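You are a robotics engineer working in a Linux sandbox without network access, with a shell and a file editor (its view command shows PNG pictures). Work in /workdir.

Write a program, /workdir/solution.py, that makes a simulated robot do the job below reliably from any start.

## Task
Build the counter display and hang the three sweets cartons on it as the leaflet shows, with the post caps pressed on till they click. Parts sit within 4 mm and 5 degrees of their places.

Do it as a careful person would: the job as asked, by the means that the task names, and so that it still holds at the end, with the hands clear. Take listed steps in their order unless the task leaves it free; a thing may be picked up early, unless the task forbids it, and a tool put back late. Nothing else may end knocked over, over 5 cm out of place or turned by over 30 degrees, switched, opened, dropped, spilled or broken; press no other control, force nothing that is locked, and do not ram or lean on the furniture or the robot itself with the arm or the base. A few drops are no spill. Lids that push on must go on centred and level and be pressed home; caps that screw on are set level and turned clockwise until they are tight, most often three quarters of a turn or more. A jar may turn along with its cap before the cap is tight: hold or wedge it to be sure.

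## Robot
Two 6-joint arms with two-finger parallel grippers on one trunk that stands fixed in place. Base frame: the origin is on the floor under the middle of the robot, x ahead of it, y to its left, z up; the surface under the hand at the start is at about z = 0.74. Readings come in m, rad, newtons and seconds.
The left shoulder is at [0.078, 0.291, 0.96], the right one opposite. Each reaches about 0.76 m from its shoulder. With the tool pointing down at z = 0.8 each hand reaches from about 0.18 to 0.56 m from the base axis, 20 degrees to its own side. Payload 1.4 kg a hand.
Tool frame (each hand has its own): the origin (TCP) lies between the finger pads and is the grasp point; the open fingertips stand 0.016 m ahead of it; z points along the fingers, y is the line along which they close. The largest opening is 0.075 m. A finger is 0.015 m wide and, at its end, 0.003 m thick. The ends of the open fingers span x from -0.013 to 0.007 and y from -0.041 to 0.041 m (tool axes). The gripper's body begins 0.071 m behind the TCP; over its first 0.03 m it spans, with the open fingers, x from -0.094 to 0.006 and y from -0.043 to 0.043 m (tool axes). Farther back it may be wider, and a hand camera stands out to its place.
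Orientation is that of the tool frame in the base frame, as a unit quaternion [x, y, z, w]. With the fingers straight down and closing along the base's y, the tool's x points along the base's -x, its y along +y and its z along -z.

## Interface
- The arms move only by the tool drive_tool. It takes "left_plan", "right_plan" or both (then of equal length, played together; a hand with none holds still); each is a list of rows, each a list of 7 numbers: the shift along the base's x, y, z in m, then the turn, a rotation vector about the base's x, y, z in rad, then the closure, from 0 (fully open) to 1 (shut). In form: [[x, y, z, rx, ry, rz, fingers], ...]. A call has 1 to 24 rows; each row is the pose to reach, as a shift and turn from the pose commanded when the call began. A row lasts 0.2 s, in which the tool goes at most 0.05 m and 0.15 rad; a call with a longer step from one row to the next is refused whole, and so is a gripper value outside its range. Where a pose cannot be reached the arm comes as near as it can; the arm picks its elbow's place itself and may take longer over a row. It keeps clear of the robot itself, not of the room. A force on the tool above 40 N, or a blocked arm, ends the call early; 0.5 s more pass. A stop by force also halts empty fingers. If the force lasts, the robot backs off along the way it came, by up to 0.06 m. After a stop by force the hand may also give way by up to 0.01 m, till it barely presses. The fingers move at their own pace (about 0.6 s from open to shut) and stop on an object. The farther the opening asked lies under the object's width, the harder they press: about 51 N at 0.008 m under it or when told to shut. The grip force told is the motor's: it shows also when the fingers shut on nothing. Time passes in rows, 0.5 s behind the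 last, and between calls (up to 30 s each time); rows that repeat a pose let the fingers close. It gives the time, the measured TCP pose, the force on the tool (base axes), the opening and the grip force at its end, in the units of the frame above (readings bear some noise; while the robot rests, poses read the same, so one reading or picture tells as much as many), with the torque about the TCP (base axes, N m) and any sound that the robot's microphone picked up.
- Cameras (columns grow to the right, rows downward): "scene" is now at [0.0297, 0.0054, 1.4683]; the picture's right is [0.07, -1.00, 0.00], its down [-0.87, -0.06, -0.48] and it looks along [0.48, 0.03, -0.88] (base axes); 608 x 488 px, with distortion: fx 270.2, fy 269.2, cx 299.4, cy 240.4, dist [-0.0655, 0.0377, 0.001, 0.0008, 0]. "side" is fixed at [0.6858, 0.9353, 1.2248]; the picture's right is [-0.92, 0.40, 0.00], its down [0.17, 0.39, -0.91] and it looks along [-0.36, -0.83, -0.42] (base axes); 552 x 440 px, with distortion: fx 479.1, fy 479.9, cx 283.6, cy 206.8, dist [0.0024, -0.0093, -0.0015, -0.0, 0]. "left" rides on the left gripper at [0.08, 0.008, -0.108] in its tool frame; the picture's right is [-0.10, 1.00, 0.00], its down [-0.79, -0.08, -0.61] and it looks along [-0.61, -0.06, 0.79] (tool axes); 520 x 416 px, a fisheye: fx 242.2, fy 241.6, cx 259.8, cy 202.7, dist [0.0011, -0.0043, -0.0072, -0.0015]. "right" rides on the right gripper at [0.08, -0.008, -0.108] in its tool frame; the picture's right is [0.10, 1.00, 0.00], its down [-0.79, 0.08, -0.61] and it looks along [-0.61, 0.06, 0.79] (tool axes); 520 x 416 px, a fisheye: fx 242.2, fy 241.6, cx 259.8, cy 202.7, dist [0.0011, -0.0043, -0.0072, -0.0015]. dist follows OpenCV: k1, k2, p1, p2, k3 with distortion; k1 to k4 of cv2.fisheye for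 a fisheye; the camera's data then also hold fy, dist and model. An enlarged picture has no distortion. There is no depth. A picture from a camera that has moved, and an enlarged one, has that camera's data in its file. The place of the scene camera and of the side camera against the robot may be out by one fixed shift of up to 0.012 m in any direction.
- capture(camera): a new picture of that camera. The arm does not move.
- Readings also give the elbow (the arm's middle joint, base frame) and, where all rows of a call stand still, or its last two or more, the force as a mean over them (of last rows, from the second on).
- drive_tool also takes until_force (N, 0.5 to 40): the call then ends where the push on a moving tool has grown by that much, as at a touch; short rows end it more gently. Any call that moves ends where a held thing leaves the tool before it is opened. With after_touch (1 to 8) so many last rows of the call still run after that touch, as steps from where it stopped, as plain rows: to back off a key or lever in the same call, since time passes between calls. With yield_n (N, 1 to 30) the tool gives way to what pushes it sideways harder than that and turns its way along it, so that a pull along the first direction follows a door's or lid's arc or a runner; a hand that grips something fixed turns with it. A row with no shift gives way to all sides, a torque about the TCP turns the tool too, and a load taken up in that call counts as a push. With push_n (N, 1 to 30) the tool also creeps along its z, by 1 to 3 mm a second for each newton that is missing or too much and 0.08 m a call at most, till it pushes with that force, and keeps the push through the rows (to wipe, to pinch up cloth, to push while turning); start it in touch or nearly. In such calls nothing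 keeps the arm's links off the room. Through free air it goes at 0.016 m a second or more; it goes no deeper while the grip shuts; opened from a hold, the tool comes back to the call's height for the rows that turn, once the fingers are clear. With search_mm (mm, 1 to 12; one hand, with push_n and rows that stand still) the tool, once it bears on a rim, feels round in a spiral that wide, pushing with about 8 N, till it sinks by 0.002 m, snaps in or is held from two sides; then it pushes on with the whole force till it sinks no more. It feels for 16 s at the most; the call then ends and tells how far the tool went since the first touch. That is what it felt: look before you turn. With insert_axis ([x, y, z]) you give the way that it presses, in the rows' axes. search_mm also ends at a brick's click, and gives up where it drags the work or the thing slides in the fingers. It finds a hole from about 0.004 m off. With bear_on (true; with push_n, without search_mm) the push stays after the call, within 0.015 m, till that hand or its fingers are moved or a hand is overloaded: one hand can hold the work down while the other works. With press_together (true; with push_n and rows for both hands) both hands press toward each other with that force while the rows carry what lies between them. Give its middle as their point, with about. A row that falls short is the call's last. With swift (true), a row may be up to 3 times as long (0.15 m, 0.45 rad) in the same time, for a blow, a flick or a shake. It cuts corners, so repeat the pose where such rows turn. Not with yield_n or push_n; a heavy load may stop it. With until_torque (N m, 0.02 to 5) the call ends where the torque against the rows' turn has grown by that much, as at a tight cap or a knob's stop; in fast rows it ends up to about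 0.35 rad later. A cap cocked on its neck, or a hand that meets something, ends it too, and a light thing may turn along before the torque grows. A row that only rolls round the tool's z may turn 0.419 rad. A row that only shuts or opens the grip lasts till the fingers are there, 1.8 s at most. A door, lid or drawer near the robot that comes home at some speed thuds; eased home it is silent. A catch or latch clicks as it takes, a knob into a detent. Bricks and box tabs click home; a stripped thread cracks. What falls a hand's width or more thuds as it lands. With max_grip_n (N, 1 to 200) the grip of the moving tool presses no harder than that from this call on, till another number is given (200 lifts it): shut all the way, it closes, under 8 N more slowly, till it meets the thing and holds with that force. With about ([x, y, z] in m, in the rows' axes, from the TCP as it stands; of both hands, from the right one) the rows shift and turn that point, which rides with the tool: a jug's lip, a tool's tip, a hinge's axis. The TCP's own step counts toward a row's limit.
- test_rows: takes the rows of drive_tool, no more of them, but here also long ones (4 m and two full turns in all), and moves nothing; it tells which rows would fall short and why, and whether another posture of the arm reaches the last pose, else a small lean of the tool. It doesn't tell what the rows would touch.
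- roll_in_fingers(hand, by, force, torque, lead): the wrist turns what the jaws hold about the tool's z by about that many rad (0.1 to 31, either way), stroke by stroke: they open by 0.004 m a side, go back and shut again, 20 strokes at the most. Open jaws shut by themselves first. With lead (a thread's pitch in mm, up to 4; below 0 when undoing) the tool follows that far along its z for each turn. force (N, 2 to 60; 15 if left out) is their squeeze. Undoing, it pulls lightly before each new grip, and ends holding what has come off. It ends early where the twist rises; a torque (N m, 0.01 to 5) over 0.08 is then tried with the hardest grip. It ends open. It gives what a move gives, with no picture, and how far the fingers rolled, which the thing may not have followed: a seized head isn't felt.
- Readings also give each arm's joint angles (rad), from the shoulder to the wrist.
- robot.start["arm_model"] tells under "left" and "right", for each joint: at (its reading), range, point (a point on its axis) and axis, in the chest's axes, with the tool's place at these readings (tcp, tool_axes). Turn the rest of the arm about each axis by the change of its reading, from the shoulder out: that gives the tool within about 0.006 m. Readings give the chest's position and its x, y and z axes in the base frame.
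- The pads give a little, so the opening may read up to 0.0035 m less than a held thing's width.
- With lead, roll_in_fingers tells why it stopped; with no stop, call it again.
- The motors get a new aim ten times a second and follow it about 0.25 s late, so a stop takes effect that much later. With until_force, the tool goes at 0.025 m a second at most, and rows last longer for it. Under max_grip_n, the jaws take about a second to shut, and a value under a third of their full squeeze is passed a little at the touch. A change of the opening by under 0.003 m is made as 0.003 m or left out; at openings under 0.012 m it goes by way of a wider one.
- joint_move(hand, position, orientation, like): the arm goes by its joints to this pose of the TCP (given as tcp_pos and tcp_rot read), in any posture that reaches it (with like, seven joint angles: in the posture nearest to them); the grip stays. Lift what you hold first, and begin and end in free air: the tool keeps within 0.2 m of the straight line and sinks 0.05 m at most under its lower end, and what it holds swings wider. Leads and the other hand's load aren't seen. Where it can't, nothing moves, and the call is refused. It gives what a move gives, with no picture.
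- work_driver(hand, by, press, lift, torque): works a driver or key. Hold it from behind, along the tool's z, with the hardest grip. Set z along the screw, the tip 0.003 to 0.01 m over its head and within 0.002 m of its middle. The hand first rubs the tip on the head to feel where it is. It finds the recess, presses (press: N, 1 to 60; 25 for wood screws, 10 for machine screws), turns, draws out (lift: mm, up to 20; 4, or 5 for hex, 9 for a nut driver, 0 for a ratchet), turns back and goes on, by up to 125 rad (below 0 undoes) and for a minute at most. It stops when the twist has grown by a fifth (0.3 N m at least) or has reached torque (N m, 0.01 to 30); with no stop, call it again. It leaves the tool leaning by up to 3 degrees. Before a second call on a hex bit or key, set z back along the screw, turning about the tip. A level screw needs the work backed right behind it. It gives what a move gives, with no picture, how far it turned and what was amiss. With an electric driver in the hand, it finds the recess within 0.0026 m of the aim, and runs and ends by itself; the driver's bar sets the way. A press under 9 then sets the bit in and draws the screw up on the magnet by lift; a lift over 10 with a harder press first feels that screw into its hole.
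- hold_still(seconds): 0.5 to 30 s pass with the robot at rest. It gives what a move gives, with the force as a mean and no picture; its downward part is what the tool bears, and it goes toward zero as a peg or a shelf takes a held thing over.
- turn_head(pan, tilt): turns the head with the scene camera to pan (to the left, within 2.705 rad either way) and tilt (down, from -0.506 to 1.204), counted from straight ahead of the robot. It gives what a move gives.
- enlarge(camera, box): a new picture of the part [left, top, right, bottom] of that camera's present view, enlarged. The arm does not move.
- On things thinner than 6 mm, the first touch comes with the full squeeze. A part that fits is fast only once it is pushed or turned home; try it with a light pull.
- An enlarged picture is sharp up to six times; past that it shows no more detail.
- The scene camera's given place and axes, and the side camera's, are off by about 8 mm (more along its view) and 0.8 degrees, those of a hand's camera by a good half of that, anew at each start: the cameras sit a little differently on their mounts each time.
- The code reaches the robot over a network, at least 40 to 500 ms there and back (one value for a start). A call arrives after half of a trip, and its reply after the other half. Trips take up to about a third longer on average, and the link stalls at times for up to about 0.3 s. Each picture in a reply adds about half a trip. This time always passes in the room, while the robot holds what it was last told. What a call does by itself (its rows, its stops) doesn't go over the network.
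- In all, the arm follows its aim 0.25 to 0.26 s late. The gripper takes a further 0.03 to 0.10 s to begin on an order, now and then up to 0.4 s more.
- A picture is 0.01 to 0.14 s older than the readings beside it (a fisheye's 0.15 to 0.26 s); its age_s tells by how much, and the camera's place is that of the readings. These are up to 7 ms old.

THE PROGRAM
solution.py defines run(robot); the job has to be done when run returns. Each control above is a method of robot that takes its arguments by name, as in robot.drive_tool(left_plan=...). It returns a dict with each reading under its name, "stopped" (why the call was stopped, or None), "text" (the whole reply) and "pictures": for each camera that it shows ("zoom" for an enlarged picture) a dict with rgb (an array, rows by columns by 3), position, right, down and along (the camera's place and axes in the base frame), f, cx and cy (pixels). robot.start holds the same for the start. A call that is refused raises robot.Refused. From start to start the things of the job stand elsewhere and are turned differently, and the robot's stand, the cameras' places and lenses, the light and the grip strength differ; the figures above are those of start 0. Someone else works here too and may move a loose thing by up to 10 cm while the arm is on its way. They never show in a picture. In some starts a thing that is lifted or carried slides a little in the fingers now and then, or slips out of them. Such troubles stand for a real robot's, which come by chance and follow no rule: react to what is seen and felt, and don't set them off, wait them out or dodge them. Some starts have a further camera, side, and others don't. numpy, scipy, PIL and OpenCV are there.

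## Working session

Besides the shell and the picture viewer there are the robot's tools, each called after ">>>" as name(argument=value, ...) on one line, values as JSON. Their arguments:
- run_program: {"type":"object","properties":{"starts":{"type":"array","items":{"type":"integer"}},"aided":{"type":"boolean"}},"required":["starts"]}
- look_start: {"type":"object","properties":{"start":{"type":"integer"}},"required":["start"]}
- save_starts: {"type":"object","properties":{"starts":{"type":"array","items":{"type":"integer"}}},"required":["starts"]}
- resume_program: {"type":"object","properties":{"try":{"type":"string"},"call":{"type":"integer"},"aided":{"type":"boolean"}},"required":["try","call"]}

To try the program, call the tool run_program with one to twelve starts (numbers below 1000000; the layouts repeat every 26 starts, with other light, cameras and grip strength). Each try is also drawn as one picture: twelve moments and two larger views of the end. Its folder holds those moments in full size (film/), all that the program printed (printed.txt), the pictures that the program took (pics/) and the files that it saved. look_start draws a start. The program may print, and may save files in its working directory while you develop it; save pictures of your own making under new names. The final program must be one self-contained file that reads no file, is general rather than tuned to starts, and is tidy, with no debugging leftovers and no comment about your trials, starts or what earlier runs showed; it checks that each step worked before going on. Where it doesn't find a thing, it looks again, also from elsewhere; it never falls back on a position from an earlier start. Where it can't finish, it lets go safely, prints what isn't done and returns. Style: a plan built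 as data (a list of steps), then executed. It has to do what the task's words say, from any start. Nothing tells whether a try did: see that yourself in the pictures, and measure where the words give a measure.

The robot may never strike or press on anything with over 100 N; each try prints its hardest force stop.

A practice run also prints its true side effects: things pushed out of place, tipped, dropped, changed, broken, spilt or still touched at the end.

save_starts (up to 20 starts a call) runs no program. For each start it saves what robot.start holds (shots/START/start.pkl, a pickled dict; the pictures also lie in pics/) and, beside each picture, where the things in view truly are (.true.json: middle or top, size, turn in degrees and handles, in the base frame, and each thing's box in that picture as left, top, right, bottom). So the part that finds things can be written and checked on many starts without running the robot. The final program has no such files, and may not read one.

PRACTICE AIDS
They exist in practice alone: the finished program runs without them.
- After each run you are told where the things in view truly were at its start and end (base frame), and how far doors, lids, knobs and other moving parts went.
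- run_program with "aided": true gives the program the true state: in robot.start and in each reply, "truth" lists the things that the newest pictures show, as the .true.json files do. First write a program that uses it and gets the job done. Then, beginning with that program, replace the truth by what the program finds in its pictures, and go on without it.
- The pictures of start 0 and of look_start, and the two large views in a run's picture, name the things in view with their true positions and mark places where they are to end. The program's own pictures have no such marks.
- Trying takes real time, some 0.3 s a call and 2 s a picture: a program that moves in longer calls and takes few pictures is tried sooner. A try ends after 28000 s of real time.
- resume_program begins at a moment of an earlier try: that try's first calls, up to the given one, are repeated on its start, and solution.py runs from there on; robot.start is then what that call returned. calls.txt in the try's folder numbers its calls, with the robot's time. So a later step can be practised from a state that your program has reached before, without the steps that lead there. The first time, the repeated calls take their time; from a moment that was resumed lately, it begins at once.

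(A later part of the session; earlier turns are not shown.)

```bash
cd /workdir; cat src/f_robot.py
```

```text
from e_finding import *  # DEV
from tracing import TRACE  # DEV


# ---------------------------------------------------------------- moving and looking

class Trouble(Exception):
    """A step did not go as planned; the job looks again and goes on from what it finds."""


def read_joints(reply, name):
    return np.array(reply[name + "_joint angles"])[[0, 1, 3, 4, 5, 6]]


class Hand:
    """One arm with its gripper and camera. Poses are true ones, in the kit frame."""

    def __init__(self, rig, index):
        self.rig, self.index, self.name = rig, index, HANDS[index]
        self.arm = rig.world.arms[index]
        start = rig.robot.start
        told = self.arm.shoulder @ links(self.arm.side, read_joints(start, self.name))[-1]
        self.calibration = Calibration(self.arm, inv(told) @ Picture(start["pictures"][self.name]).told)
        self.local = np.eye(4)      # what the last picture showed beyond the calibration
        self.aim = self.read        # the readings that the arm would come to if nothing held it back
        self.closure = 0.0
        self.part = self.grasp = None
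        self.shown = False          # whether the head has measured how the part sits in the fingers
        self.baffled = 0            # how many looks in a row have not made it out

    def reading(self, what):
        return self.rig.reply[f"{self.name}_{what}"]

    @property
    def read(self):
        return read_joints(self.rig.reply, self.name)

    @property
    def joints(self):
        return self.calibration.true_joints(self.read)

    @property
    def tool(self):
        return self.local @ self.calibration.tool(self.read)

    @property
    def load(self):
        return self.part and (self.part.shape, inv(self.grasp.tool))

    def bodies(self):
        return self.arm.bodies(self.joints, self.reading("width"))

    def drive(self, postures, **options):
        """Goes through true postures, a row each; tells why it stopped, if it did."""
        reads = [self.aim]
        for goal in map(self.calibration.read_joints, postures):
            step = step_between(*links(self.arm.side, np.array([reads[-1], goal]))[-1])
            reads += list(np.linspace(reads[-1], goal, int(max(norm(step[:3]) / 0.047, norm(step[3:]) / 0.142)) + 2)[1:])
        told = links(self.arm.side, np.array(reads))[-1]
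        for first in range(0, len(reads) - 1, 24):
            rows = step_between(told[first], told[first + 1:first + 25])
            reply = self.rig.call("drive_tool", **{self.name + "_plan": np.c_[rows, np.full(len(rows), self.closure)].tolist()}, **options)
            stopped = reply["stopped"]
            self.aim = self.read if stopped or "out of reach" in reply["text"] else reads[first + len(rows)]
            if stopped:
                break
        TRACE.drove(self, postures, options)  # DEV
        if "left the tool" in str(stopped) or self.part and self.reading("finger_force") < 3:
            self.shown = False
            self.rig.call("hold_still", seconds=1)
        if self.part:
            self.part.pose = self.tool @ inv(self.grasp.tool)
        for hand in self.rig.hands:
            hand.feel()
        return stopped

    def feel(self):
        if self.part and self.reading("width") < (1.2 * MM if self.reading("finger_force") > 3 else 0.4 * self.grasp.width):
            part, self.part, self.grasp = self.part, None, None
            part.lose()
            raise Trouble(f"the {part.name} slipped out of the {self.name} hand")

    def slide(self, *stops, step=0.012, **options):
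        """Goes straight to each of the tool poses in turn."""
        stops = (self.local @ self.calibration.tool(self.aim), *stops)
        poses = np.concatenate([[*straight(a, b, step, 0.08), b] for a, b in zip(stops, stops[1:])])
        return self.drive(self.arm.solve(inv(self.local) @ poses), **options)

    def off(self, T, points=np.zeros((1, 3))):
        """How far points that ride with the tool are, at the most, from where tool pose T would put them."""
        return norm(apply(self.tool, points) - apply(T, points), axis=1).max()

    def above(self, T):
        """How far the held part's corners are, at the most, above where tool pose T would put them."""
        return apply((self.tool - T) @ inv(self.grasp.tool), self.part.shape.corners)[:, 2].max()

    def settle(self, T, tolerance, points=np.zeros((1, 3))):
        """Takes up what the soft joints leave over, in free air."""
        for _ in range(3):
            if self.off(T, points) < tolerance:
                break
            self.aim = self.read
            self.slide(T)

    def press(self, T, force):
        """Stays at tool pose T and bears down with a force, by leading each soft joint as far as it will give."""
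        q = self.arm.solve(inv(self.local) @ T)
        heights = self.arm.frames(q + 1e-5 * np.eye(7, 6, -1))[-1][:, 2, 3]
        lead = -force * (heights[1:] - heights[0]) / 1e-5 / STIFFNESS
        return self.drive(np.linspace(self.calibration.true_joints(self.aim), q + lead, 4)[1:])

    def lift_clear(self):
        """Raises a held part that stands in something, or lets it go if the arm can't. Tells whether it moved."""
        if not self.part:
            return False
        poses = pose(np.arange(0, 250, 5)[:, None] * MM * Z) @ self.tool
        clear = gap(self.part.shape, poses @ inv(self.grasp.tool), planes_of(self.rig.world.bodies([self.part])))
        if clear[0] > 2 * MM:
            return False
        q = self.arm.solve(poses)
        room = self.arm.gap(q, self.reading("width"), self.rig.world.planes(self.index, [self.part]))
        within = np.logical_and.accumulate((self.arm.slack(q) > 0) & (room > min(room[0], 0) - 2 * MM))
        best = np.where(within, clear.clip(None, 0.015).round(3), -1).argmax()
        TRACE.say("lift clear", 5 * best, clear[[0, best]])  # DEV
        if clear[best] < -2 * MM or best and self.slide(poses[best], until_force=15):
            name = self.part.name
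            self.unload()
            raise Trouble(f"the {name} does not lift clear")
        return best > 0

    def travel(self, q, width=None):
        """Goes to a posture round everything that is in the way; the fingers take the opening meanwhile."""
        other = self.rig.hands[1 - self.index]
        self.lift_clear()
        self.local, self.aim = np.eye(4), self.read
        planes = planes_of(self.rig.world.bodies([self.part]) + other.bodies())
        widest = max(self.reading("width"), width or 0)
        path = Wayfinder(self.arm, self.rig.world.rng, (self.joints, q), lambda q: self.arm.gap(q, widest, planes, self.load)).find()
        if path is None or self.arm.slack(q) < 0 or self.arm.gap(q[None], width or widest, planes, self.load)[0] < -2 * MM:
            raise Trouble(f"no free way for the {self.name} arm")
        if width is not None:
            self.closure = 1 - width / OPEN
        postures = []
        for a, b in zip(path, path[1:]):
            fine = self.arm.frames(np.linspace(a, b, 41))[-1]
            steps = step_between(fine[:-1], fine[1:])
            rate = max(norm(steps[:, :3], axis=1).max() / 0.045, norm(steps[:, 3:], axis=1).max() / 0.138, np.abs(b - a).max() / 10)
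            n = int(40 * rate) + 1
            postures += [a + (b - a) * t / n for t in (0.4, *(np.arange(n - 1) + 1.3), n - 0.15, n)]
        stopped, T = self.drive(postures), self.arm.frames(q)[-1]
        if not stopped and self.off(T) > 0.01:
            self.rig.call("hold_still", seconds=1.5)
        if stopped or self.off(T) > 0.02:
            raise Trouble(f"the {self.name} arm did not get through: {stopped or 'it fell short'}")

    def travel_to(self, T, width=None):
        self.travel(self.arm.solve(T), width)

    @property
    def idle(self):
        return not self.part and np.abs(self.joints - PARKED).max() > 0.15

    def park(self):
        if self.idle:
            self.travel(PARKED)

    def withdraw(self):
        """Parks an empty hand. If it has just lost a part or finds no free way, it first feels its way back and up."""
        if self.idle and self.closure == 1:
            self.feel_away()
            self.fingers(0.7)
        try:
            self.park()
        except Trouble:
            self.feel_away()
            self.park()

    def feel_away(self):
        self.aim = self.read
        self.slide(at(z=15) @ self.tool @ at(z=-35), until_force=8)

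    def fingers(self, closure, **options):
        self.closure = closure
        self.rig.call("drive_tool", **{self.name + "_plan": [[0] * 6 + [closure]]}, **options)

    def take(self, part, grasp):
        self.fingers(1, max_grip_n=float(grasp.force))
        width, least = self.reading("width"), grasp.width * (1 - grasp.skew) - 4 * MM
        if not max(least, 1.5 * MM) < width < grasp.width + 3 * MM:
            self.fingers(1 - opening(grasp.width) / OPEN)
            return False
        self.part, self.grasp = part, replace(grasp, cost=np.zeros(()), leeway=np.array(2.5 * MM), width=np.minimum(grasp.width, width + 2 * MM))
        part.seat, part.last, part.clicked, part.cramped, self.shown, self.baffled = None, None, False, 0, False, 0
        return True

    def let_go(self, barely=False):
        width, self.part, self.grasp = self.grasp.width, None, None
        self.fingers(1 - (width + 5 * MM if barely else opening(width)) / OPEN)

    def unload(self):
        """The last resort for a part that has no place to go: it is lowered till it touches something, and let go."""
        if part := self.part:
            self.slide(at(z=-1000 * self.tool[2, 3]) @ self.tool, until_force=5)
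            self.let_go()
            part.lose()
            self.feel_away()


class Rig:
    """The robot with both hands and the head camera, and what is known of the things before it."""

    def __init__(self, robot):
        self.robot, self.reply, self.clicks = robot, robot.start, 0
        self.fold_arms()
        self.call("turn_head", pan=0, tilt=0.95)
        self.head_picture = self.capture("scene")
        kit = find_foot(self.head_picture)
        self.world = World(kit)
        self.world.parts = [Part(name, kind, SEATS[seat].pose, SEATS[seat], colour) for name, kind, colour, seat in PACKED]
        self.head = inv(kit) @ self.head_picture.told
        self.fit_head([self.head_picture], np.r_[sigmas(8, 0.8)[:5], 2 * DEG])
        kit = self.head_picture.told @ inv(self.head)
        self.world.place(pose([*kit[:2, 3], MAT_Z * MM], rot(Z, np.arctan2(kit[1, 0], kit[0, 0]))))
        self.hands = [Hand(self, i) for i in (0, 1)]
        self.mat = {name: mat_colour(self.head_picture, self.head, self.world.standing()) for name in ("scene", *HANDS)}

    def call(self, control, **arguments):
        try:
            reply = getattr(self.robot, control)(**arguments)
        except self.robot.Refused as refusal:
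            raise Trouble(f"{control} was refused: {refusal}")
        if "left_width" in reply:
            self.reply = reply
        self.clicks += any(sound in str(reply.get("heard")) for sound in ("snap", "click"))
        TRACE.call(self, control, arguments, reply)  # DEV
        return reply

    def fold_arms(self):
        """Swings both arms out to the sides, high over the table and out of the head's view."""
        plans = {}
        for name, side in zip(HANDS, (1, -1)):
            T = links(side, np.linspace(read_joints(self.reply, name), PARKED, 23))[-1]
            plans[name + "_plan"] = np.c_[step_between(T[0], T[1:]), np.zeros(22)].tolist()
        self.call("drive_tool", **plans)

    def capture(self, camera):
        return Picture(self.call("capture", camera=camera)["pictures"][camera])

    def enlarge(self, camera, whole, points):
        """An enlarged picture round points, which are given in the camera's frame."""
        uv = whole.project(points).clip(0, whole.size)
        width = np.clip((np.ptp(uv, axis=0) * [1, 1.25]).max() * 1.15 + 10, whole.size[0] / 6, whole.size[0])
        half = np.array([0.5, 0.4]) * width
        middle = ((uv.min(0) + uv.max(0)) / 2).clip(half, whole.size - half)
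        box = np.r_[middle - half, middle + half].astype(int).tolist()
        return Picture(self.call("enlarge", camera=camera, box=box)["pictures"]["zoom"])

    def close_up(self, points):
        return self.enlarge("scene", self.head_picture, apply(inv(self.head), points))

    def arms(self):
        return [body for hand in self.hands for body in hand.bodies()]

    def fit_head(self, pics, doubt):
        shapes, poses = zip(*self.world.bodies(self.world.loose()))
        fit = fit_cameras(pics, shapes, lambda x: ([twist(x) @ self.head] * len(pics), np.array(poses)), np.diag(doubt**2))
        if fit.quality() < SURE:
            raise Trouble("the kit is not to be seen on the table")
        self.head = twist(fit.x) @ self.head

    def follow_kit(self):
        """Moves the kit frame along if the kit has been pushed over the table."""
        pic, (shapes, poses) = self.capture("scene"), zip(*self.world.bodies(self.world.loose()), *self.arms())
        still, moved = (fit_cameras([pic], shapes, lambda x: ([twist(x) @ self.head], np.array(poses)), np.diag(spread**2))
                        for spread in (sigmas(0.5, 0.05), sigmas((25, 25, 0.1), (0.01, 0.01, 3))))
        TRACE.say("kit", "%.2f %.2f" % (still.quality(), moved.quality()), (moved.x / sigmas(1, 1)).round(1))  # DEV
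        if moved.quality() > max(0.44, still.quality() + 0.12):
            before = self.head
            self.head = twist(moved.x) @ before
            self.fit_head(self.tiles(), sigmas((2, 2, 0.1), (0.01, 0.01, 0.3)))
            self.world.kit = self.world.kit @ before @ inv(self.head)
            for hand in self.hands:
                hand.calibration.told_base = self.head @ inv(before) @ hand.calibration.told_base
                hand.calibration.learn(0)

    def tiles(self):
        """The whole work top in enlarged pictures from the head."""
        return [self.close_up(np.array(rect(span(120, x), span(150, y), 20)) * MM) for x in (-120, 150) for y in (-430, -145, 145, 430)]

    def head_views(self, pics):
        return [View(pic, self.head, self.arms(), self.mat["scene"]) for pic in pics]

    def look(self, hand, doubts=(), spots=(), unsure=()):
        """Fits the hand's camera, and each part in doubts (part: covariance about its middle), to new pictures.

        spots are groups of points to enlarge, with the hand's camera and with the head's. Parts in unsure are left out.
        Gives how well each doubted part matches (nan if it is out of sight), and the views.
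        """
        calibration, doubts, world = hand.calibration, dict(doubts), self.world
        whole = self.capture(hand.name)
        read = joints_for(hand.arm.side, inv(hand.arm.shoulder) @ whole.told @ inv(calibration.told_mount))
        camera, J, scatter = calibration.expect(read)
        if hand.part:
            hand.part.pose = camera @ inv(calibration.mount) @ inv(hand.grasp.tool)
        parts = list(doubts) + [p for p in world.parts if p not in doubts and p not in unsure and p.pose is not None]
        own = hand.bodies()
        bodies = [(p.shape.bare() if p in world.loose() and p not in doubts else p.shape, p.pose) for p in parts]
        bodies += world.furniture() + self.hands[1 - hand.index].bodies() + own
        shapes, poses = [b[0] for b in bodies], np.array([b[1] for b in bodies])
        riding = [k for k, p in enumerate(parts) if p is hand.part] + list(range(len(bodies) - len(own), len(bodies)))
        centres = pose(np.array([p.shape.centre for p in doubts]).reshape(-1, 3))

        def enlarged(name, picture, eye):
            found = []
            for points in spots:
                seen = apply(inv(eye), points)
                shown = picture.shows(seen)
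                if (shown & ~hidden(points, eye[:3, 3], planes_of(self.arms()))).mean() > 0.15:
                    found.append(self.enlarge(name, picture, seen[shown]))
            return found

        near, far = [whole] + enlarged(hand.name, whole, camera), enlarged("scene", self.head_picture, self.head)

        def place(x):
            moves = twist(x.reshape(-1, 6))
            T = poses.copy()
            T[:len(doubts)] = T[:len(doubts)] @ centres @ moves[2:] @ inv(centres)
            T[riding] = camera @ moves[0] @ inv(camera) @ T[riding]
            return [camera @ moves[0]] * len(near) + [self.head @ moves[1]] * len(far), T

        prior = block_diag(2 * (J @ calibration.cov @ J.T + scatter), np.diag(sigmas(0.3, 0.02) ** 2), *doubts.values())
        fit = (fit_edges if doubts or spots else fit_cameras)(near + far, shapes, place, prior)
        if not (doubts or spots) and fit.quality() < 0.37:
            raise Trouble(f"the {hand.name} hand's camera does not make out the kit")
        cameras, found = place(fit.x)
        calibration.update(J, scatter, prior[:6, :6], fit.x[:6], np.linalg.inv(fit.information)[:6, :6])
        tool = cameras[0] @ inv(calibration.mount)
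        hand.local = tool @ inv(calibration.tool(read))
        quality = {part: fit.quality(k) if (fit.owner == k).sum() >= 10 else np.nan for k, part in enumerate(doubts)}
        for k, part in enumerate(doubts):
            if fit.quality(k) > SURE:
                part.pose = found[k]
                if part is hand.part:
                    hand.grasp = replace(hand.grasp, tool=inv(part.pose) @ tool)
        colour = mat_colour(whole, cameras[0], world.standing() + self.arms())
        self.mat[hand.name] = self.mat[hand.name] if colour is None else colour
        TRACE.look(self, hand, near + far, cameras, shapes, poses, found, fit, doubts, quality)  # DEV
        return quality, [View(pic, cameras[0], self.arms(), self.mat[hand.name]) for pic in near] + self.head_views(far)


SURE = 0.3      # the share of a part's edges that must show for it to count as seen
PACKED = [("foot", "foot", "black", "mat"),
          *[("post", "post", "blue", f"holder {i}") for i in (0, 1)],
          ("plain pegboard", "plain", "blue", "rack plain"),
          ("notched pegboard", "notched", "white", "rack notched"),
          *[("hook", "hook", "metal", f"rail {i}") for i in (0, 1, 2)],
          ("sign", "sign", "red", "rack sign")]
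```

```bash
cd /workdir; sed -n 225,470p src/c_planning.py
```

```text
    def lose(self):
        self.last = self.pose @ pose(self.shape.centre) if self.last is None else self.last
        self.pose, self.seat, self.belief = None, None, 0.0


def up(*heights):
    return tuple((0, 0, z) for z in heights)


# A hook goes on with its top leaning toward the board, so that its lip is sure to pass behind.
HOOK_WAY, HOOK_LEAN = ((0, 0, 26), (-12, 0, 32)), at(0.8, 0, -17) @ turn(Y, 4.5) @ at(z=17)
PEG_WAY = ((0, 0, 7), (-12, 0, 7), (-22, 0, 12), (-42, 0, 12))
SEAT_LIST = [
    Seat("mat", at(), ()),
    *[Seat(f"holder {i}", at(x, y, 0), up(50), mouth=30) for i, (x, y) in enumerate(HOLDERS)],
    *[Seat(f"rack {kind}", at(x, RACK_Y, 0), up(37), mouth=17) for kind, x in RACKS.items()],
    *[Seat(f"rail {i}", at(0, y, RAIL_TOP), HOOK_WAY, mouth=17) for i, y in enumerate(RAIL_Y)],
    *[Seat(f"socket {i}", at(POST_X, s * POST_Y, 10), up(50), mates=("mat",), mouth=35) for i, s in enumerate((1, -1))],
    *[Seat(f"grooves {kind}", at(POST_X, 0, z), up(POST_TOP + 12 - z), mates=("socket 0", "socket 1"), mouth=POST_TOP - z)
      for kind, z in (("plain", 45), ("notched", 115), ("sign", 200))],
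    *[Seat(f"notch {i}", at(POST_X, y, 192), HOOK_WAY, mates=("grooves notched",), mouth=17) for i, y in enumerate(NOTCHES)],
    *[Seat(f"top {i}", at(POST_X, s * POST_Y, POST_TOP - 8), up(20), mates=(f"socket {i}",), mouth=8) for i, s in enumerate((1, -1))],
    *[Seat(f"peg {i}", at(POST_X - 37, y, 76), PEG_WAY, mates=(f"notch {i}",)) for i, y in enumerate(NOTCHES)],
]
SEATS = {seat.name: seat for seat in SEAT_LIST}


def resting(T, cost=0.0):
    return Seat("table", T, up(35), cost)


def dropped(shape, xy, R):
    """Poses with the shape's middle over xy, lowered until it touches the table, the mat or what is fixed on it."""
    T = pose(np.c_[xy, np.zeros(len(xy))], R) @ pose(-shape.centre)
    P = apply(T, np.vstack([shape.corners, shape.points[::3]]))
    floor = np.full(P.shape[:2], TABLE_Z * MM)
    for hull in MAT.hulls + STANDS.hulls + FOOT.hulls:
        low, high = hull.min(0), hull.max(0)
        if (xy.min(0) - shape.radius < high[:2]).all() and (xy.max(0) + shape.radius > low[:2]).all():
            floor = np.maximum(floor, np.where(((P[..., :2] > low[:2]) & (P[..., :2] < high[:2])).all(-1), high[2], -1))
    T[:, 2, 3] += (floor - P[..., 2]).max(1)
    return T


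def half_turn(axis, z=0):
    return at(z=z) @ turn(axis, 180) @ at(z=-z)


SAME = {kind: [np.eye(4), half_turn(Z)] for kind in SHAPES}
SAME["hook"] = [np.eye(4)]
SAME["post"] += [half_turn(X, 125), half_turn(Y, 125)]
TURNED_OVER = {"cap": half_turn(X, 7.6), "sign": half_turn(X, 25)}
TELLING_SIDE = {"hook": Y, "cap": Z}
SET_DOWN = {"cap": [at(), at(z=12.5) @ turn(Y, 90) @ at(z=-7.5), at(z=14.5) @ turn(X, 90) @ at(z=-7.5)],
            "carton": [at(), at(z=17) @ turn(Y, 90) @ at(z=-40)]}
TAKES = {"foot": ("mat",), "post": ("holder", "socket"), "hook": ("rail", "notch"), "cap": ("top",), "carton": ("peg",),
         **{kind: (f"rack {kind}", f"grooves {kind}") for kind in RACKS}}
LANE = Shape(solid(box((-250, 0), span(50), (-60, 150))), spacing=1000)


def same_pose(part, A, B, shift, angle):
    """Whether two poses put the part, or the part turned so that it looks the same, in one place."""
    centre = pose(part.shape.centre)
    steps = np.array([step_between(A @ same @ centre, B @ centre) for same in SAME[part.kind]])
    return ((norm(steps[:, :3], axis=1) < shift) & (norm(steps[:, 3:], axis=1) < angle)).any()


def variants(kind, seat):
    """The seat for each way round that the part may sit in it. A panel may be let go a little above its end."""
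    drops = (0, 14, 24) if seat.name.startswith("grooves") else (0,)
    return [replace(seat, pose=at(z=d) @ seat.pose @ same, way=tuple((x, y, z - d) for x, y, z in seat.way), cost=seat.cost + d / 20, mouth=seat.mouth - d)
            for d in drops for same in SAME[kind]]


# ---------------------------------------------------------------- what an arm can do

class Arm:
    """An arm's true kinematics in the kit frame, as far as the pictures have shown them."""

    def __init__(self, name, kit):
        self.name, self.side = name, 1 if name == "left" else -1
        self.shoulder = pose([0.06, 0.3 * self.side, 0.96])
        self.base = inv(kit) @ self.shoulder
        self.offset = np.zeros(6)

    def solve(self, T):
        return joints_for(self.side, inv(self.base) @ T)

    def frames(self, q):
        return [self.base @ F for F in links(self.side, q)]

    def slack(self, q):
        """How far joint angles stay from their limits and from the straight elbow."""
        read = q - self.offset
        room = np.minimum(read - JOINT_LOW, JOINT_HIGH - read)
        room[..., 2] = np.minimum((np.minimum(q, read)[..., 2] - FORE_ANGLE - 0.1) / 2, 2.6 - read[..., 2])
        return room.min(-1)

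    def bodies(self, q, width):
        F = self.frames(q)
        return list(zip(LIMBS, F)) + hand_bodies(F[-1], width)

    def gap(self, q, width, planes, load=None):
        """Clearance at each posture q; load: a held shape and its pose in the tool's frame."""
        bodies = self.bodies(q, width)[1:]
        if load:
            bodies.append((load[0], bodies[3][1] @ load[1]))
        with_shoulder = np.concatenate([planes, planes_of([(LIMBS[0], self.base)])])
        told = self.shoulder @ np.array(links(self.side, q - self.offset))
        return np.min([gap(shape, T, with_shoulder if k > 1 else planes) for k, (shape, T) in enumerate(bodies)]
                      + [gap(shape, T, GUARD.planes) for shape, T in [(LIMBS[3], told[3]), *hand_bodies(told[-1], width)]], axis=0)


# ---------------------------------------------------------------- choosing grasps

REGRASP = 3.0
LEAST_SLACK = 0.03
PULLS = [(x * d, y * d) for d in (15, 35, 70, 120) for x, y in ((-1, 0), (1, 0), (0, 1), (0, -1))]
BACK_SHIFTS = [rot(Y, a * DEG) @ (-Z * d * MM) for a, d in ((0, 45), (35, 45), (-35, 45), (0, 75), (70, 45), (0, 30), (-70, 45))]


def exposure(P):
    """A cost for holding a part at these points: from over the table's edge or the display, it would fall badly."""
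    return 3 * ramp(P[:, 0], -0.1, -0.22) + ramp(P[:, 0], -0.07, -0.02) * ramp(np.abs(P[:, 1]), 0.22, 0.16) + 2 * P[:, 2]


def poses_of(seats):
    return np.array([seat.pose for seat in seats]).reshape(-1, 4, 4)


def hopeful(costs, count):
    """The indices of the lowest finite costs."""
    return np.argsort(costs)[:min(np.isfinite(costs).sum(), count)]


@dataclass
class Leg:
    """What to do with a held part: put it into a seat, or hold it out in the air for the other hand's grasp."""
    cost: float
    grasp: Grasps
    seat: Seat
    taker: Grasps = None
    final: bool = False


class World:
    """The arms, the parts and the furniture."""

    def __init__(self, kit):
        self.parts = []
        self.rng = np.random.default_rng(0)
        self.seed = 0           # plans drawn with one seed agree with each other
        self.failures = []      # hands and tool poses with which something went wrong
        self.grasps = {kind: all_grasps(kind) for kind in PINCHES}
        self.place(kit)

    def place(self, kit):
        """Sets the kit frame's pose in the robot's base frame."""
        self.kit = kit
        self.arms = [Arm(name, kit) for name in HANDS]

    def lots(self, draw=0):
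        return np.random.default_rng([self.seed, draw])

    def furniture(self):
        return [(shape, np.eye(4)) for shape in (TABLE, MAT, STANDS, ROOM)] + [(TRUNK, inv(self.kit))]

    def standing(self, without=()):
        """All bodies but the table and the mat."""
        return self.bodies(without)[2:]

    def bodies(self, without=()):
        return self.furniture() + [(p.shape, p.pose) for p in self.parts if p not in without and p.pose is not None]

    def loose(self):
        return [p for p in self.parts if p.seat and p.seat.name == "table"]

    def in_seat(self, name):
        return next((p for p in self.parts if p.seat and p.seat.name == name), None)

    def mates(self, seat):
        return [part for name in seat.mates if (part := self.in_seat(name))]

    def as_built(self, seat):
        """The seat, moved along with the parts that make it."""
        mates = self.mates(seat)
        if not mates:
            return seat
        ideal, real = (np.vstack([apply(T(p), p.shape.corners) for p in mates]) for T in (lambda p: p.seat.pose, lambda p: p.pose))
        R = Rotation.align_vectors(real - real.mean(0), ideal - ideal.mean(0))[0].as_matrix()
        return replace(seat, pose=pose(real.mean(0) - R @ ideal.mean(0), R) @ seat.pose)

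    def sits_well(self, part, roughly=False):
        shift, angle = (6, 15) if roughly else (3.5, 4.5)
        return same_pose(part, self.as_built(part.seat).pose, part.pose, shift * MM, angle * DEG)

    def exit(self, part):
        """The seat that a part is in, as the part lies. One that has got under something is drawn out before it is lifted."""
        seat, planes = replace(part.seat, pose=part.pose), planes_of(self.standing([part]))
        pulls = [replace(seat, way=((x, y, 2), (x, y, 35))) for x, y in PULLS if seat.name == "table"]
        return next((s for s in [seat, *pulls] if (clear := gap(part.shape, s.stations(0.005), planes)).min() > min(clear[0], MM) - 1.5 * MM), seat)

    def planes(self, hand, without=()):
        """What this hand has to keep clear of, with the other arm parked."""
        return planes_of(self.bodies(without) + self.arms[1 - hand].bodies(PARKED, OPEN))

    def misgiving(self, place, grasps):
        """A cost for each grasp that would bring a hand to about where it has failed before."""
        cost = np.zeros(len(grasps))
        for hand, T in self.failures if len(grasps) else ():
            cost += 1.2 * (grasps.hand == hand) * np.exp(-norm(step_between(T, place @ grasps.tool) / sigmas(30, 20), axis=1) ** 2)
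        return cost

    def reach(self, part, seat, grasps, without=()):
        """The cost of each grasp at a seat (inf if it cannot be had), and the shift by which the open hand backs off."""
        cost, back = np.full(len(grasps), np.inf), np.zeros((len(grasps), 3))
        way = seat.stations(0.03)
        others = planes_of((p.shape, p.pose) for p in self.loose() if p is not part and p not in without)
        if gap(part.shape, way[-1:], others).min() < 0:
            return cost, back
        for hand, arm in enumerate(self.arms):
            i = np.flatnonzero(grasps.hand == hand)
            q = arm.solve(way @ grasps.tool[i, None])
            slack = np.where(np.abs(np.diff(q, axis=1)).max((1, 2)) < 0.7, arm.slack(q).min(1) + 10 * grasps.leeway[i], -1)
            i, q, slack = (a[slack > LEAST_SLACK] for a in (i, q, slack))
            if not len(i):
                continue
            planes = self.planes(hand, (part, *without))
            clear = arm.gap(q[:, 0], opening(grasps.width[i]), planes) + grasps.leeway[i]
            i, q, slack, clear = (a[clear > 0] for a in (i, q, slack, clear))
            if not len(i):
                continue
            further = arm.gap(q.reshape(-1, 6), np.repeat(grasps.width[i], len(way)), planes).reshape(len(i), -1)
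            clear = np.minimum(clear, further.min(1) + grasps.leeway[i])
            i, slack, clear = (a[clear > 0] for a in (i, slack, clear))
            ease, back[i] = self.back_off(arm, part.shape, seat.pose, grasps[i], planes)
            cost[i] = ease + 0.05 / slack + 3 * MM / (clear + 1.5 * MM)
        return cost + self.misgiving(seat.pose, grasps), back

    @staticmethod
    def back_off(arm, shape, place, grasps, planes):
        """The best straight way for the open hand away from a part: its cost, and the shift in the tool's frame."""
        cost, back = np.full(len(grasps), np.inf), np.zeros((len(grasps), 3))
        own = planes_of([(shape, place)])
        for k, shift in enumerate(BACK_SHIFTS):
            i = np.flatnonzero(cost > 0.5 + 0.1 * k)
```

```bash
cd /workdir; grep -n "SAME\|TURNED_OVER\|belief\|\.last\b" src/*.py | cut -c1-220; sed -n 185,228p src/c_planning.py; grep -n "POST\b\|def post\|\"post\"" src/b_shapes.py src/e_finding.py src/c_planning.py | cut -c1-200
```

```text
src/c_planning.py:209:    belief: float = 0.0     # how strongly the pictures have shown that it is the way round that its pose says
src/c_planning.py:226:        self.last = self.pose @ pose(self.shape.centre) if self.last is None else self.last
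src/c_planning.py:227:        self.pose, self.seat, self.belief = None, None, 0.0
src/c_planning.py:273:SAME = {kind: [np.eye(4), half_turn(Z)] for kind in SHAPES}
src/c_planning.py:274:SAME["hook"] = [np.eye(4)]
src/c_planning.py:275:SAME["post"] += [half_turn(X, 125), half_turn(Y, 125)]
src/c_planning.py:276:TURNED_OVER = {"cap": half_turn(X, 7.6), "sign": half_turn(X, 25)}
src/c_planning.py:288:    steps = np.array([step_between(A @ same @ centre, B @ centre) for same in SAME[part.kind]])
src/c_planning.py:296:            for d in drops for same in SAME[kind]]
src/c_planning.py:571:        return self.free_spots(part, np.array([first] + [face @ same for face in others for same in SAME[part.kind]]), rng)
src/e_finding.py:427:        same_face = part.pose is not None and max((T @ same)[2, :3] @ part.pose[2, :3] for same in SAME[part.kind]) > 0.8
src/e_finding.py:456:    if part.kind not in RACKS or part.last is None:
src/e_finding.py:458:    R = rot(Z, np.arctan2(-part.last[0, 1], part.last[1, 1]))
src/e_finding.py:459:    spots = part.last[:3, 3] + np.mgrid[-60:61:12, -35:36:35, :1].reshape(3, -1).T * MM @ R.T
src/e_finding.py:481:        if part.last is not None:
src/e_finding.py:482:            yield np.append(part.last[:2, 3], 0.01)
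src/e_finding.py:490:        score *= 1 if part.last is None else 0.6 + 0.4 * ramp(norm(middle[:2] - part.last[:2, 3]), 0.4, 0.25)
src/f_robot.py:193:        part.seat, part.last, part.clicked, part.cramped, self.shown, self.baffled = None, None, False, 0, False, 0
src/g_job.py:17:    return max((T @ same for same in SAME[part.kind]), key=lambda S: np.trace(S[:3, :3].T @ like[:3, :3]))
src/g_job.py:81:        hung = part.kind == "carton" and part.last is not None and norm(part.last[:3, 3] - apply(T, part.shape.centre)) < 0.03
src/g_job.py:122:            T = T @ TURNED_OVER[part.kind] if part.belief * kept < -0.3 else T
src/g_job.py:124:            part.belief *= kept**2
src/g_job.py:134:        if part.kind not in TURNED_OVER or part.seat and part.seat.mates:
src/g_job.py:136:        bodies, over = self.world.standing([part]), part.pose @ TURNED_OVER[part.kind]
src/g_job.py:139:        belief = part.belief + pro - contra
src/g_job.py:140:        part.belief = min(abs(belief), 1.3)
src/g_job.py:141:        TRACE.say("way round", "%.2f %.2f %.2f" % (pro, contra, belief), "FLIP" * int(belief < 0))  # DEV
src/g_job.py:142:        if belief < 0:
src/g_job.py:144:        return belief < 0
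src/g_job.py:186:        odds = 0.03 + (0 * points[:, 0] if part.last is None else np.exp(-(norm(points[:, :2] - part.last[:2, 3], axis=1) / 0.14) ** 2))
src/g_job.py:273:            hand.grasp = replace(hand.grasp, tool=TURNED_OVER[part.kind] @ hand.grasp.tool)
    name: str
    pose: np.ndarray
    way: tuple
    cost: float = 0.0
    mates: tuple = ()   # the seats of the parts that make this one
    mouth: float = 0    # how far (mm) above the seat the part first meets a rim that it has to pass

    def poses(self):
        leaning = self.pose @ HOOK_LEAN if self.way == HOOK_WAY else self.pose
        return [self.pose] + [at(*shift) @ leaning for shift in self.way]

    def stations(self, step):
        stops = self.poses()
        return np.concatenate([self.pose[None]] + [straight(a, b, step) for a, b in zip(stops, stops[1:])])


@dataclass(eq=False)
class Part:
    name: str
    kind: str
    pose: np.ndarray
    seat: Seat = None
    colour: str = None
    clicked: bool = False
    belief: float = 0.0     # how strongly the pictures have shown that it is the way round that its pose says
    missed: tuple = ()      # the spots at which a close look did not find it
    last: np.ndarray = None     # the pose of its middle when it first got lost since it was last taken
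    cramped: float = 0.0    # how far (mm) the hand may brush its neighbours to get at it

    @property
    def shape(self):
        return SHAPES[self.kind]

    @property
    def middle(self):
        return apply(self.pose, self.shape.centre)

    def lay(self, T, seat=None):
        self.pose, self.seat = T, seat or resting(T)

    def lose(self):
        self.last = self.pose @ pose(self.shape.centre) if self.last is None else self.last
        self.pose, self.seat, self.belief = None, None, 0.0

src/b_shapes.py:243:    "post": Shape(box((-10, -3.4), span(12), (0, 250)), box((3.4, 10), span(12), (0, 250)),
src/e_finding.py:19:DULL = [SHAPES[kind] for kind in ("foot", "post", "plain", "notched")]
src/e_finding.py:399:LOOKS_ALIKE = {"post": turn(Z, 90), "notched": half_turn(Y, 42.5)}
src/e_finding.py:448:    return score, T @ slot_shift(T, views, bodies) if score and part.kind == "post" else T
src/c_planning.py:93:    "post": lambda: [p for z in range(25, 230, 20) for axis, width, cost in ((Y, 24, 0), (X, 20, 1))
src/c_planning.py:107:    "post": [((span(10), span(12), (50, 200)), (0, 1), 15, 50)],
src/c_planning.py:275:SAME["post"] += [half_turn(X, 125), half_turn(Y, 125)]
src/c_planning.py:280:TAKES = {"foot": ("mat",), "post": ("holder", "socket"), "hook": ("rail", "notch"), "cap": ("top",), "carton": ("peg",),
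src/c_planning.py:509:    def built(self, kinds=("post", "hook", *RACKS)):
```

```bash
cd /workdir; sed -n 395,494p src/e_finding.py; grep -n "def step_between" -A8 src/a_geometry.py; cat dev/main_drop.py; cat dev/drops.txt
```

```text
    shifts = np.arange(-most, most + 1)
    return at(z=SLOT_PITCH * shifts[(sliding_window_view(seen, SLOTS).sum(1) - 0.2 * np.abs(shifts)).argmax()])


LOOKS_ALIKE = {"post": turn(Z, 90), "notched": half_turn(Y, 42.5)}


def distinct(part, poses):
    """The best few of the voted poses that differ from one another."""
    found = []
    for vote, T in poses:
        if vote > max(0.2, poses[0][0] - 0.3) and len(found) < 10 and not any(same_pose(part, T, other, 0.006, 0.4) for other in found):
            found.append(T)
    return found


def identify(part, middle, views, bodies):
    """How well the pictures agree with the part lying at a spot, and its pose there."""
    shape, by_colour = part.shape, colour_tells(part, middle)
    patch = functools.cache(lambda view: view.patch(part, middle, bodies))
    cloud = middle + np.mgrid[-2:3, -2:3, 0:2].reshape(3, -1).T * shape.radius / 3
    views = best_views(views, middle, lambda view: patch(view)[1].clip(0).sum() if by_colour else view.clear(cloud, bodies).sum() ** 2)
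    if not views:
        return 0, None
    clues = ColourMap(shape, middle, [patch(view) for view in views]) if by_colour else EdgeMap(shape, middle, views[0], bodies)

    def judge(T, loose):
        T, match = fit_part(part, T, views, bodies, sigmas(2, 6) if loose else sigmas((3, 3, 0.5), (0.7, 0.7, 6)))
        vote = clues.vote(T)
        xy, level = apply(T, shape.centre)[None, :2], levelled(shape, T[:3, :3])
        wobble, sunk = unrest(shape, xy, T[:3, :3], level)[0], (dropped(shape, xy, T[:3, :3])[0] - T)[2, 3]
        tilted = norm(level[2] - T[2, :3]) * shape.radius > 2.5 * MM
        same_face = part.pose is not None and max((T @ same)[2, :3] @ part.pose[2, :3] for same in SAME[part.kind]) > 0.8
        odds = ((0.9 if tilted else 0.75) if loose else 1) * (1.25 if same_face else 1) * max(1 - 2 * wobble, 0.5)
        odds *= 1 - 0.4 * ramp(sunk, 2 * MM, 5 * MM) * tilted * (shape.radius > 0.1)
        DEBUG.append((odds * match * np.sqrt(max(vote, 0)), match, vote, (wobble, 0.9 if loose else 1), T, views))  # DEV
        return odds * match**2 * np.sqrt(max(vote, 0)), match * vote, T

    def flat(T):
        return judge(dropped(shape, apply(T, shape.centre)[None, :2], levelled(shape, T[:3, :3]))[0], False)

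    def best_from(starts):
        tilted = sorted((judge(T, True) for T in starts), key=lambda f: -f[0])
        again = [found for *_, T in tilted[:2] for found in (judge(T, True), flat(T))]
        return max([(0, 0, None), *map(flat, starts), *tilted, *again], key=lambda f: f[0])

    best = best_from(distinct(part, clues.poses()) + ([] if part.pose is None else [part.pose]))
    if by_colour and part.colour == "black" and 0.1 < best[1] < 0.35:       # shadows may have misled
        edges = EdgeMap(shape, apply(best[2], shape.centre), views[0], bodies, wary=False)
        best = max(best, best_from(distinct(part, edges.poses())), key=lambda f: f[0])
    if part.kind in LOOKS_ALIKE and best[1]:
        best = max(best, best_from([best[2] @ LOOKS_ALIKE[part.kind]]), key=lambda f: f[0])
    _, score, T = best
    return score, T @ slot_shift(T, views, bodies) if score and part.kind == "post" else T


DEBUG = []  # DEV


def on_edge(part, views, bodies):
    """Scores and poses for a panel that has fallen straight down and stayed upright. In the shade, only its edges tell."""
    if part.kind not in RACKS or part.last is None:
        return
    R = rot(Z, np.arctan2(-part.last[0, 1], part.last[1, 1]))
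    spots = part.last[:3, 3] + np.mgrid[-60:61:12, -35:36:35, :1].reshape(3, -1).T * MM @ R.T
    starts = dropped(part.shape, spots[:, :2], np.tile(R, (len(spots), 1, 1)))
    planes = planes_of(bodies)
    bodies = [(shape if shape is FOOT else shape.grown(2.5 * MM), T) for shape, T in bodies]       # so that their edges don't count
    for T in starts[gap(part.shape, starts, planes) > -2.5 * MM]:
        shown = {view: view.clear(apply(T, part.shape.points), bodies).mean() for view in views}
        if good := best_views([view for view in views if shown[view] > 0.15], apply(T, part.shape.centre), shown.get):
            T = fit_part(part, T, good, bodies, sigmas((6, 12, 0.5), (0.3, 4, 3)) if abs(R[0, 0]) > 0.7 else sigmas((12, 6, 0.5), (4, 0.3, 3)))[0]
            T, match = fit_part(part, T, good, bodies, sigmas(2, 2))
            DEBUG.append((match, match, 1, 0, T, good))  # DEV
            yield (match - 0.25) * ramp(max(shown.values()), 0.1, 0.3) * (gap(part.shape, T[None], planes)[0] > -2 * MM), T


def search(part, views, bodies):
    """How well the pictures agree with the likeliest pose of a part that may lie anywhere, and that pose."""
    def likeliest(spots, count):
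        spots.sort(key=lambda s: -s[0])
        return [p for k, (_, p) in enumerate(spots) if all(norm(p - q) > 0.6 * part.shape.radius for _, q in spots[:k])][:count]

    def middles():
        if part.colour in COLOURS:
            yield from likeliest([s for v in views for s in v.colour_spots(part, bodies)], 8)
        if part.last is not None:
            yield np.append(part.last[:2, 3], 0.01)
        if part.colour in ("metal", "black"):
            yield from likeliest([s for v in views for s in v.edge_spots(part, bodies)], 8 if part.colour == "metal" else 4)

    best = (0, None)
    for middle in middles():
        score, T = identify(part, middle, views, bodies)
        score *= 0.7 ** sum(norm(middle - spot) < part.shape.radius for spot in part.missed)
        score *= 1 if part.last is None else 0.6 + 0.4 * ramp(norm(middle[:2] - part.last[:2, 3]), 0.4, 0.25)
        best = max(best, (score, T), key=lambda f: f[0])
        if best[0] > 0.3:
            return best
    return max([best, *on_edge(part, views, bodies)], key=lambda f: f[0])
78:def step_between(A, B):
79-    """Shift and turn from pose A to pose B, in the outer frame's axes."""
80-    return untwist(pose(B[..., :3, 3] - A[..., :3, 3], B[..., :3, :3] @ np.swapaxes(A[..., :3, :3], -1, -2)))
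81-
82-
83-def sigmas(shift_mm, turn_deg):
84-    return np.r_[np.ones(3) * shift_mm * MM, np.ones(3) * turn_deg * DEG]
85-
86-
import sys; sys.path[:0]=['/workdir/src','/workdir/dev']
from g_job import *
import g_job
_run=g_job.run
def run(robot):
    rng=np.random.default_rng(int(abs(sum(robot.start['left_joint angles'])*1e4+robot.start['pictures']['scene']['rgb'].sum())))
    n,*kinds=open('/workdir/dev/drops.txt').read().split()
    todo=list(rng.choice(kinds,int(n),replace=False));TRACE.say('WILL DROP',*todo);drive=Hand.drive
    def dropping(s,postures,**o):
        if s.part and s.part.kind in todo and len(postures)>5 and not o and rng.random()<.5:
            todo.remove(s.part.kind);k=rng.integers(1,len(postures));drive(s,postures[:k]);TRACE.say('DROP',s.part.name,(s.part.middle*1e3).round())
            s.fingers(1-opening(s.grasp.width)/OPEN);s.fingers(1);postures=postures[k:]
        return drive(s,postures,**o)
    Hand.drive=dropping
    _run(robot)
2 hook cap carton hook cap carton sign
```

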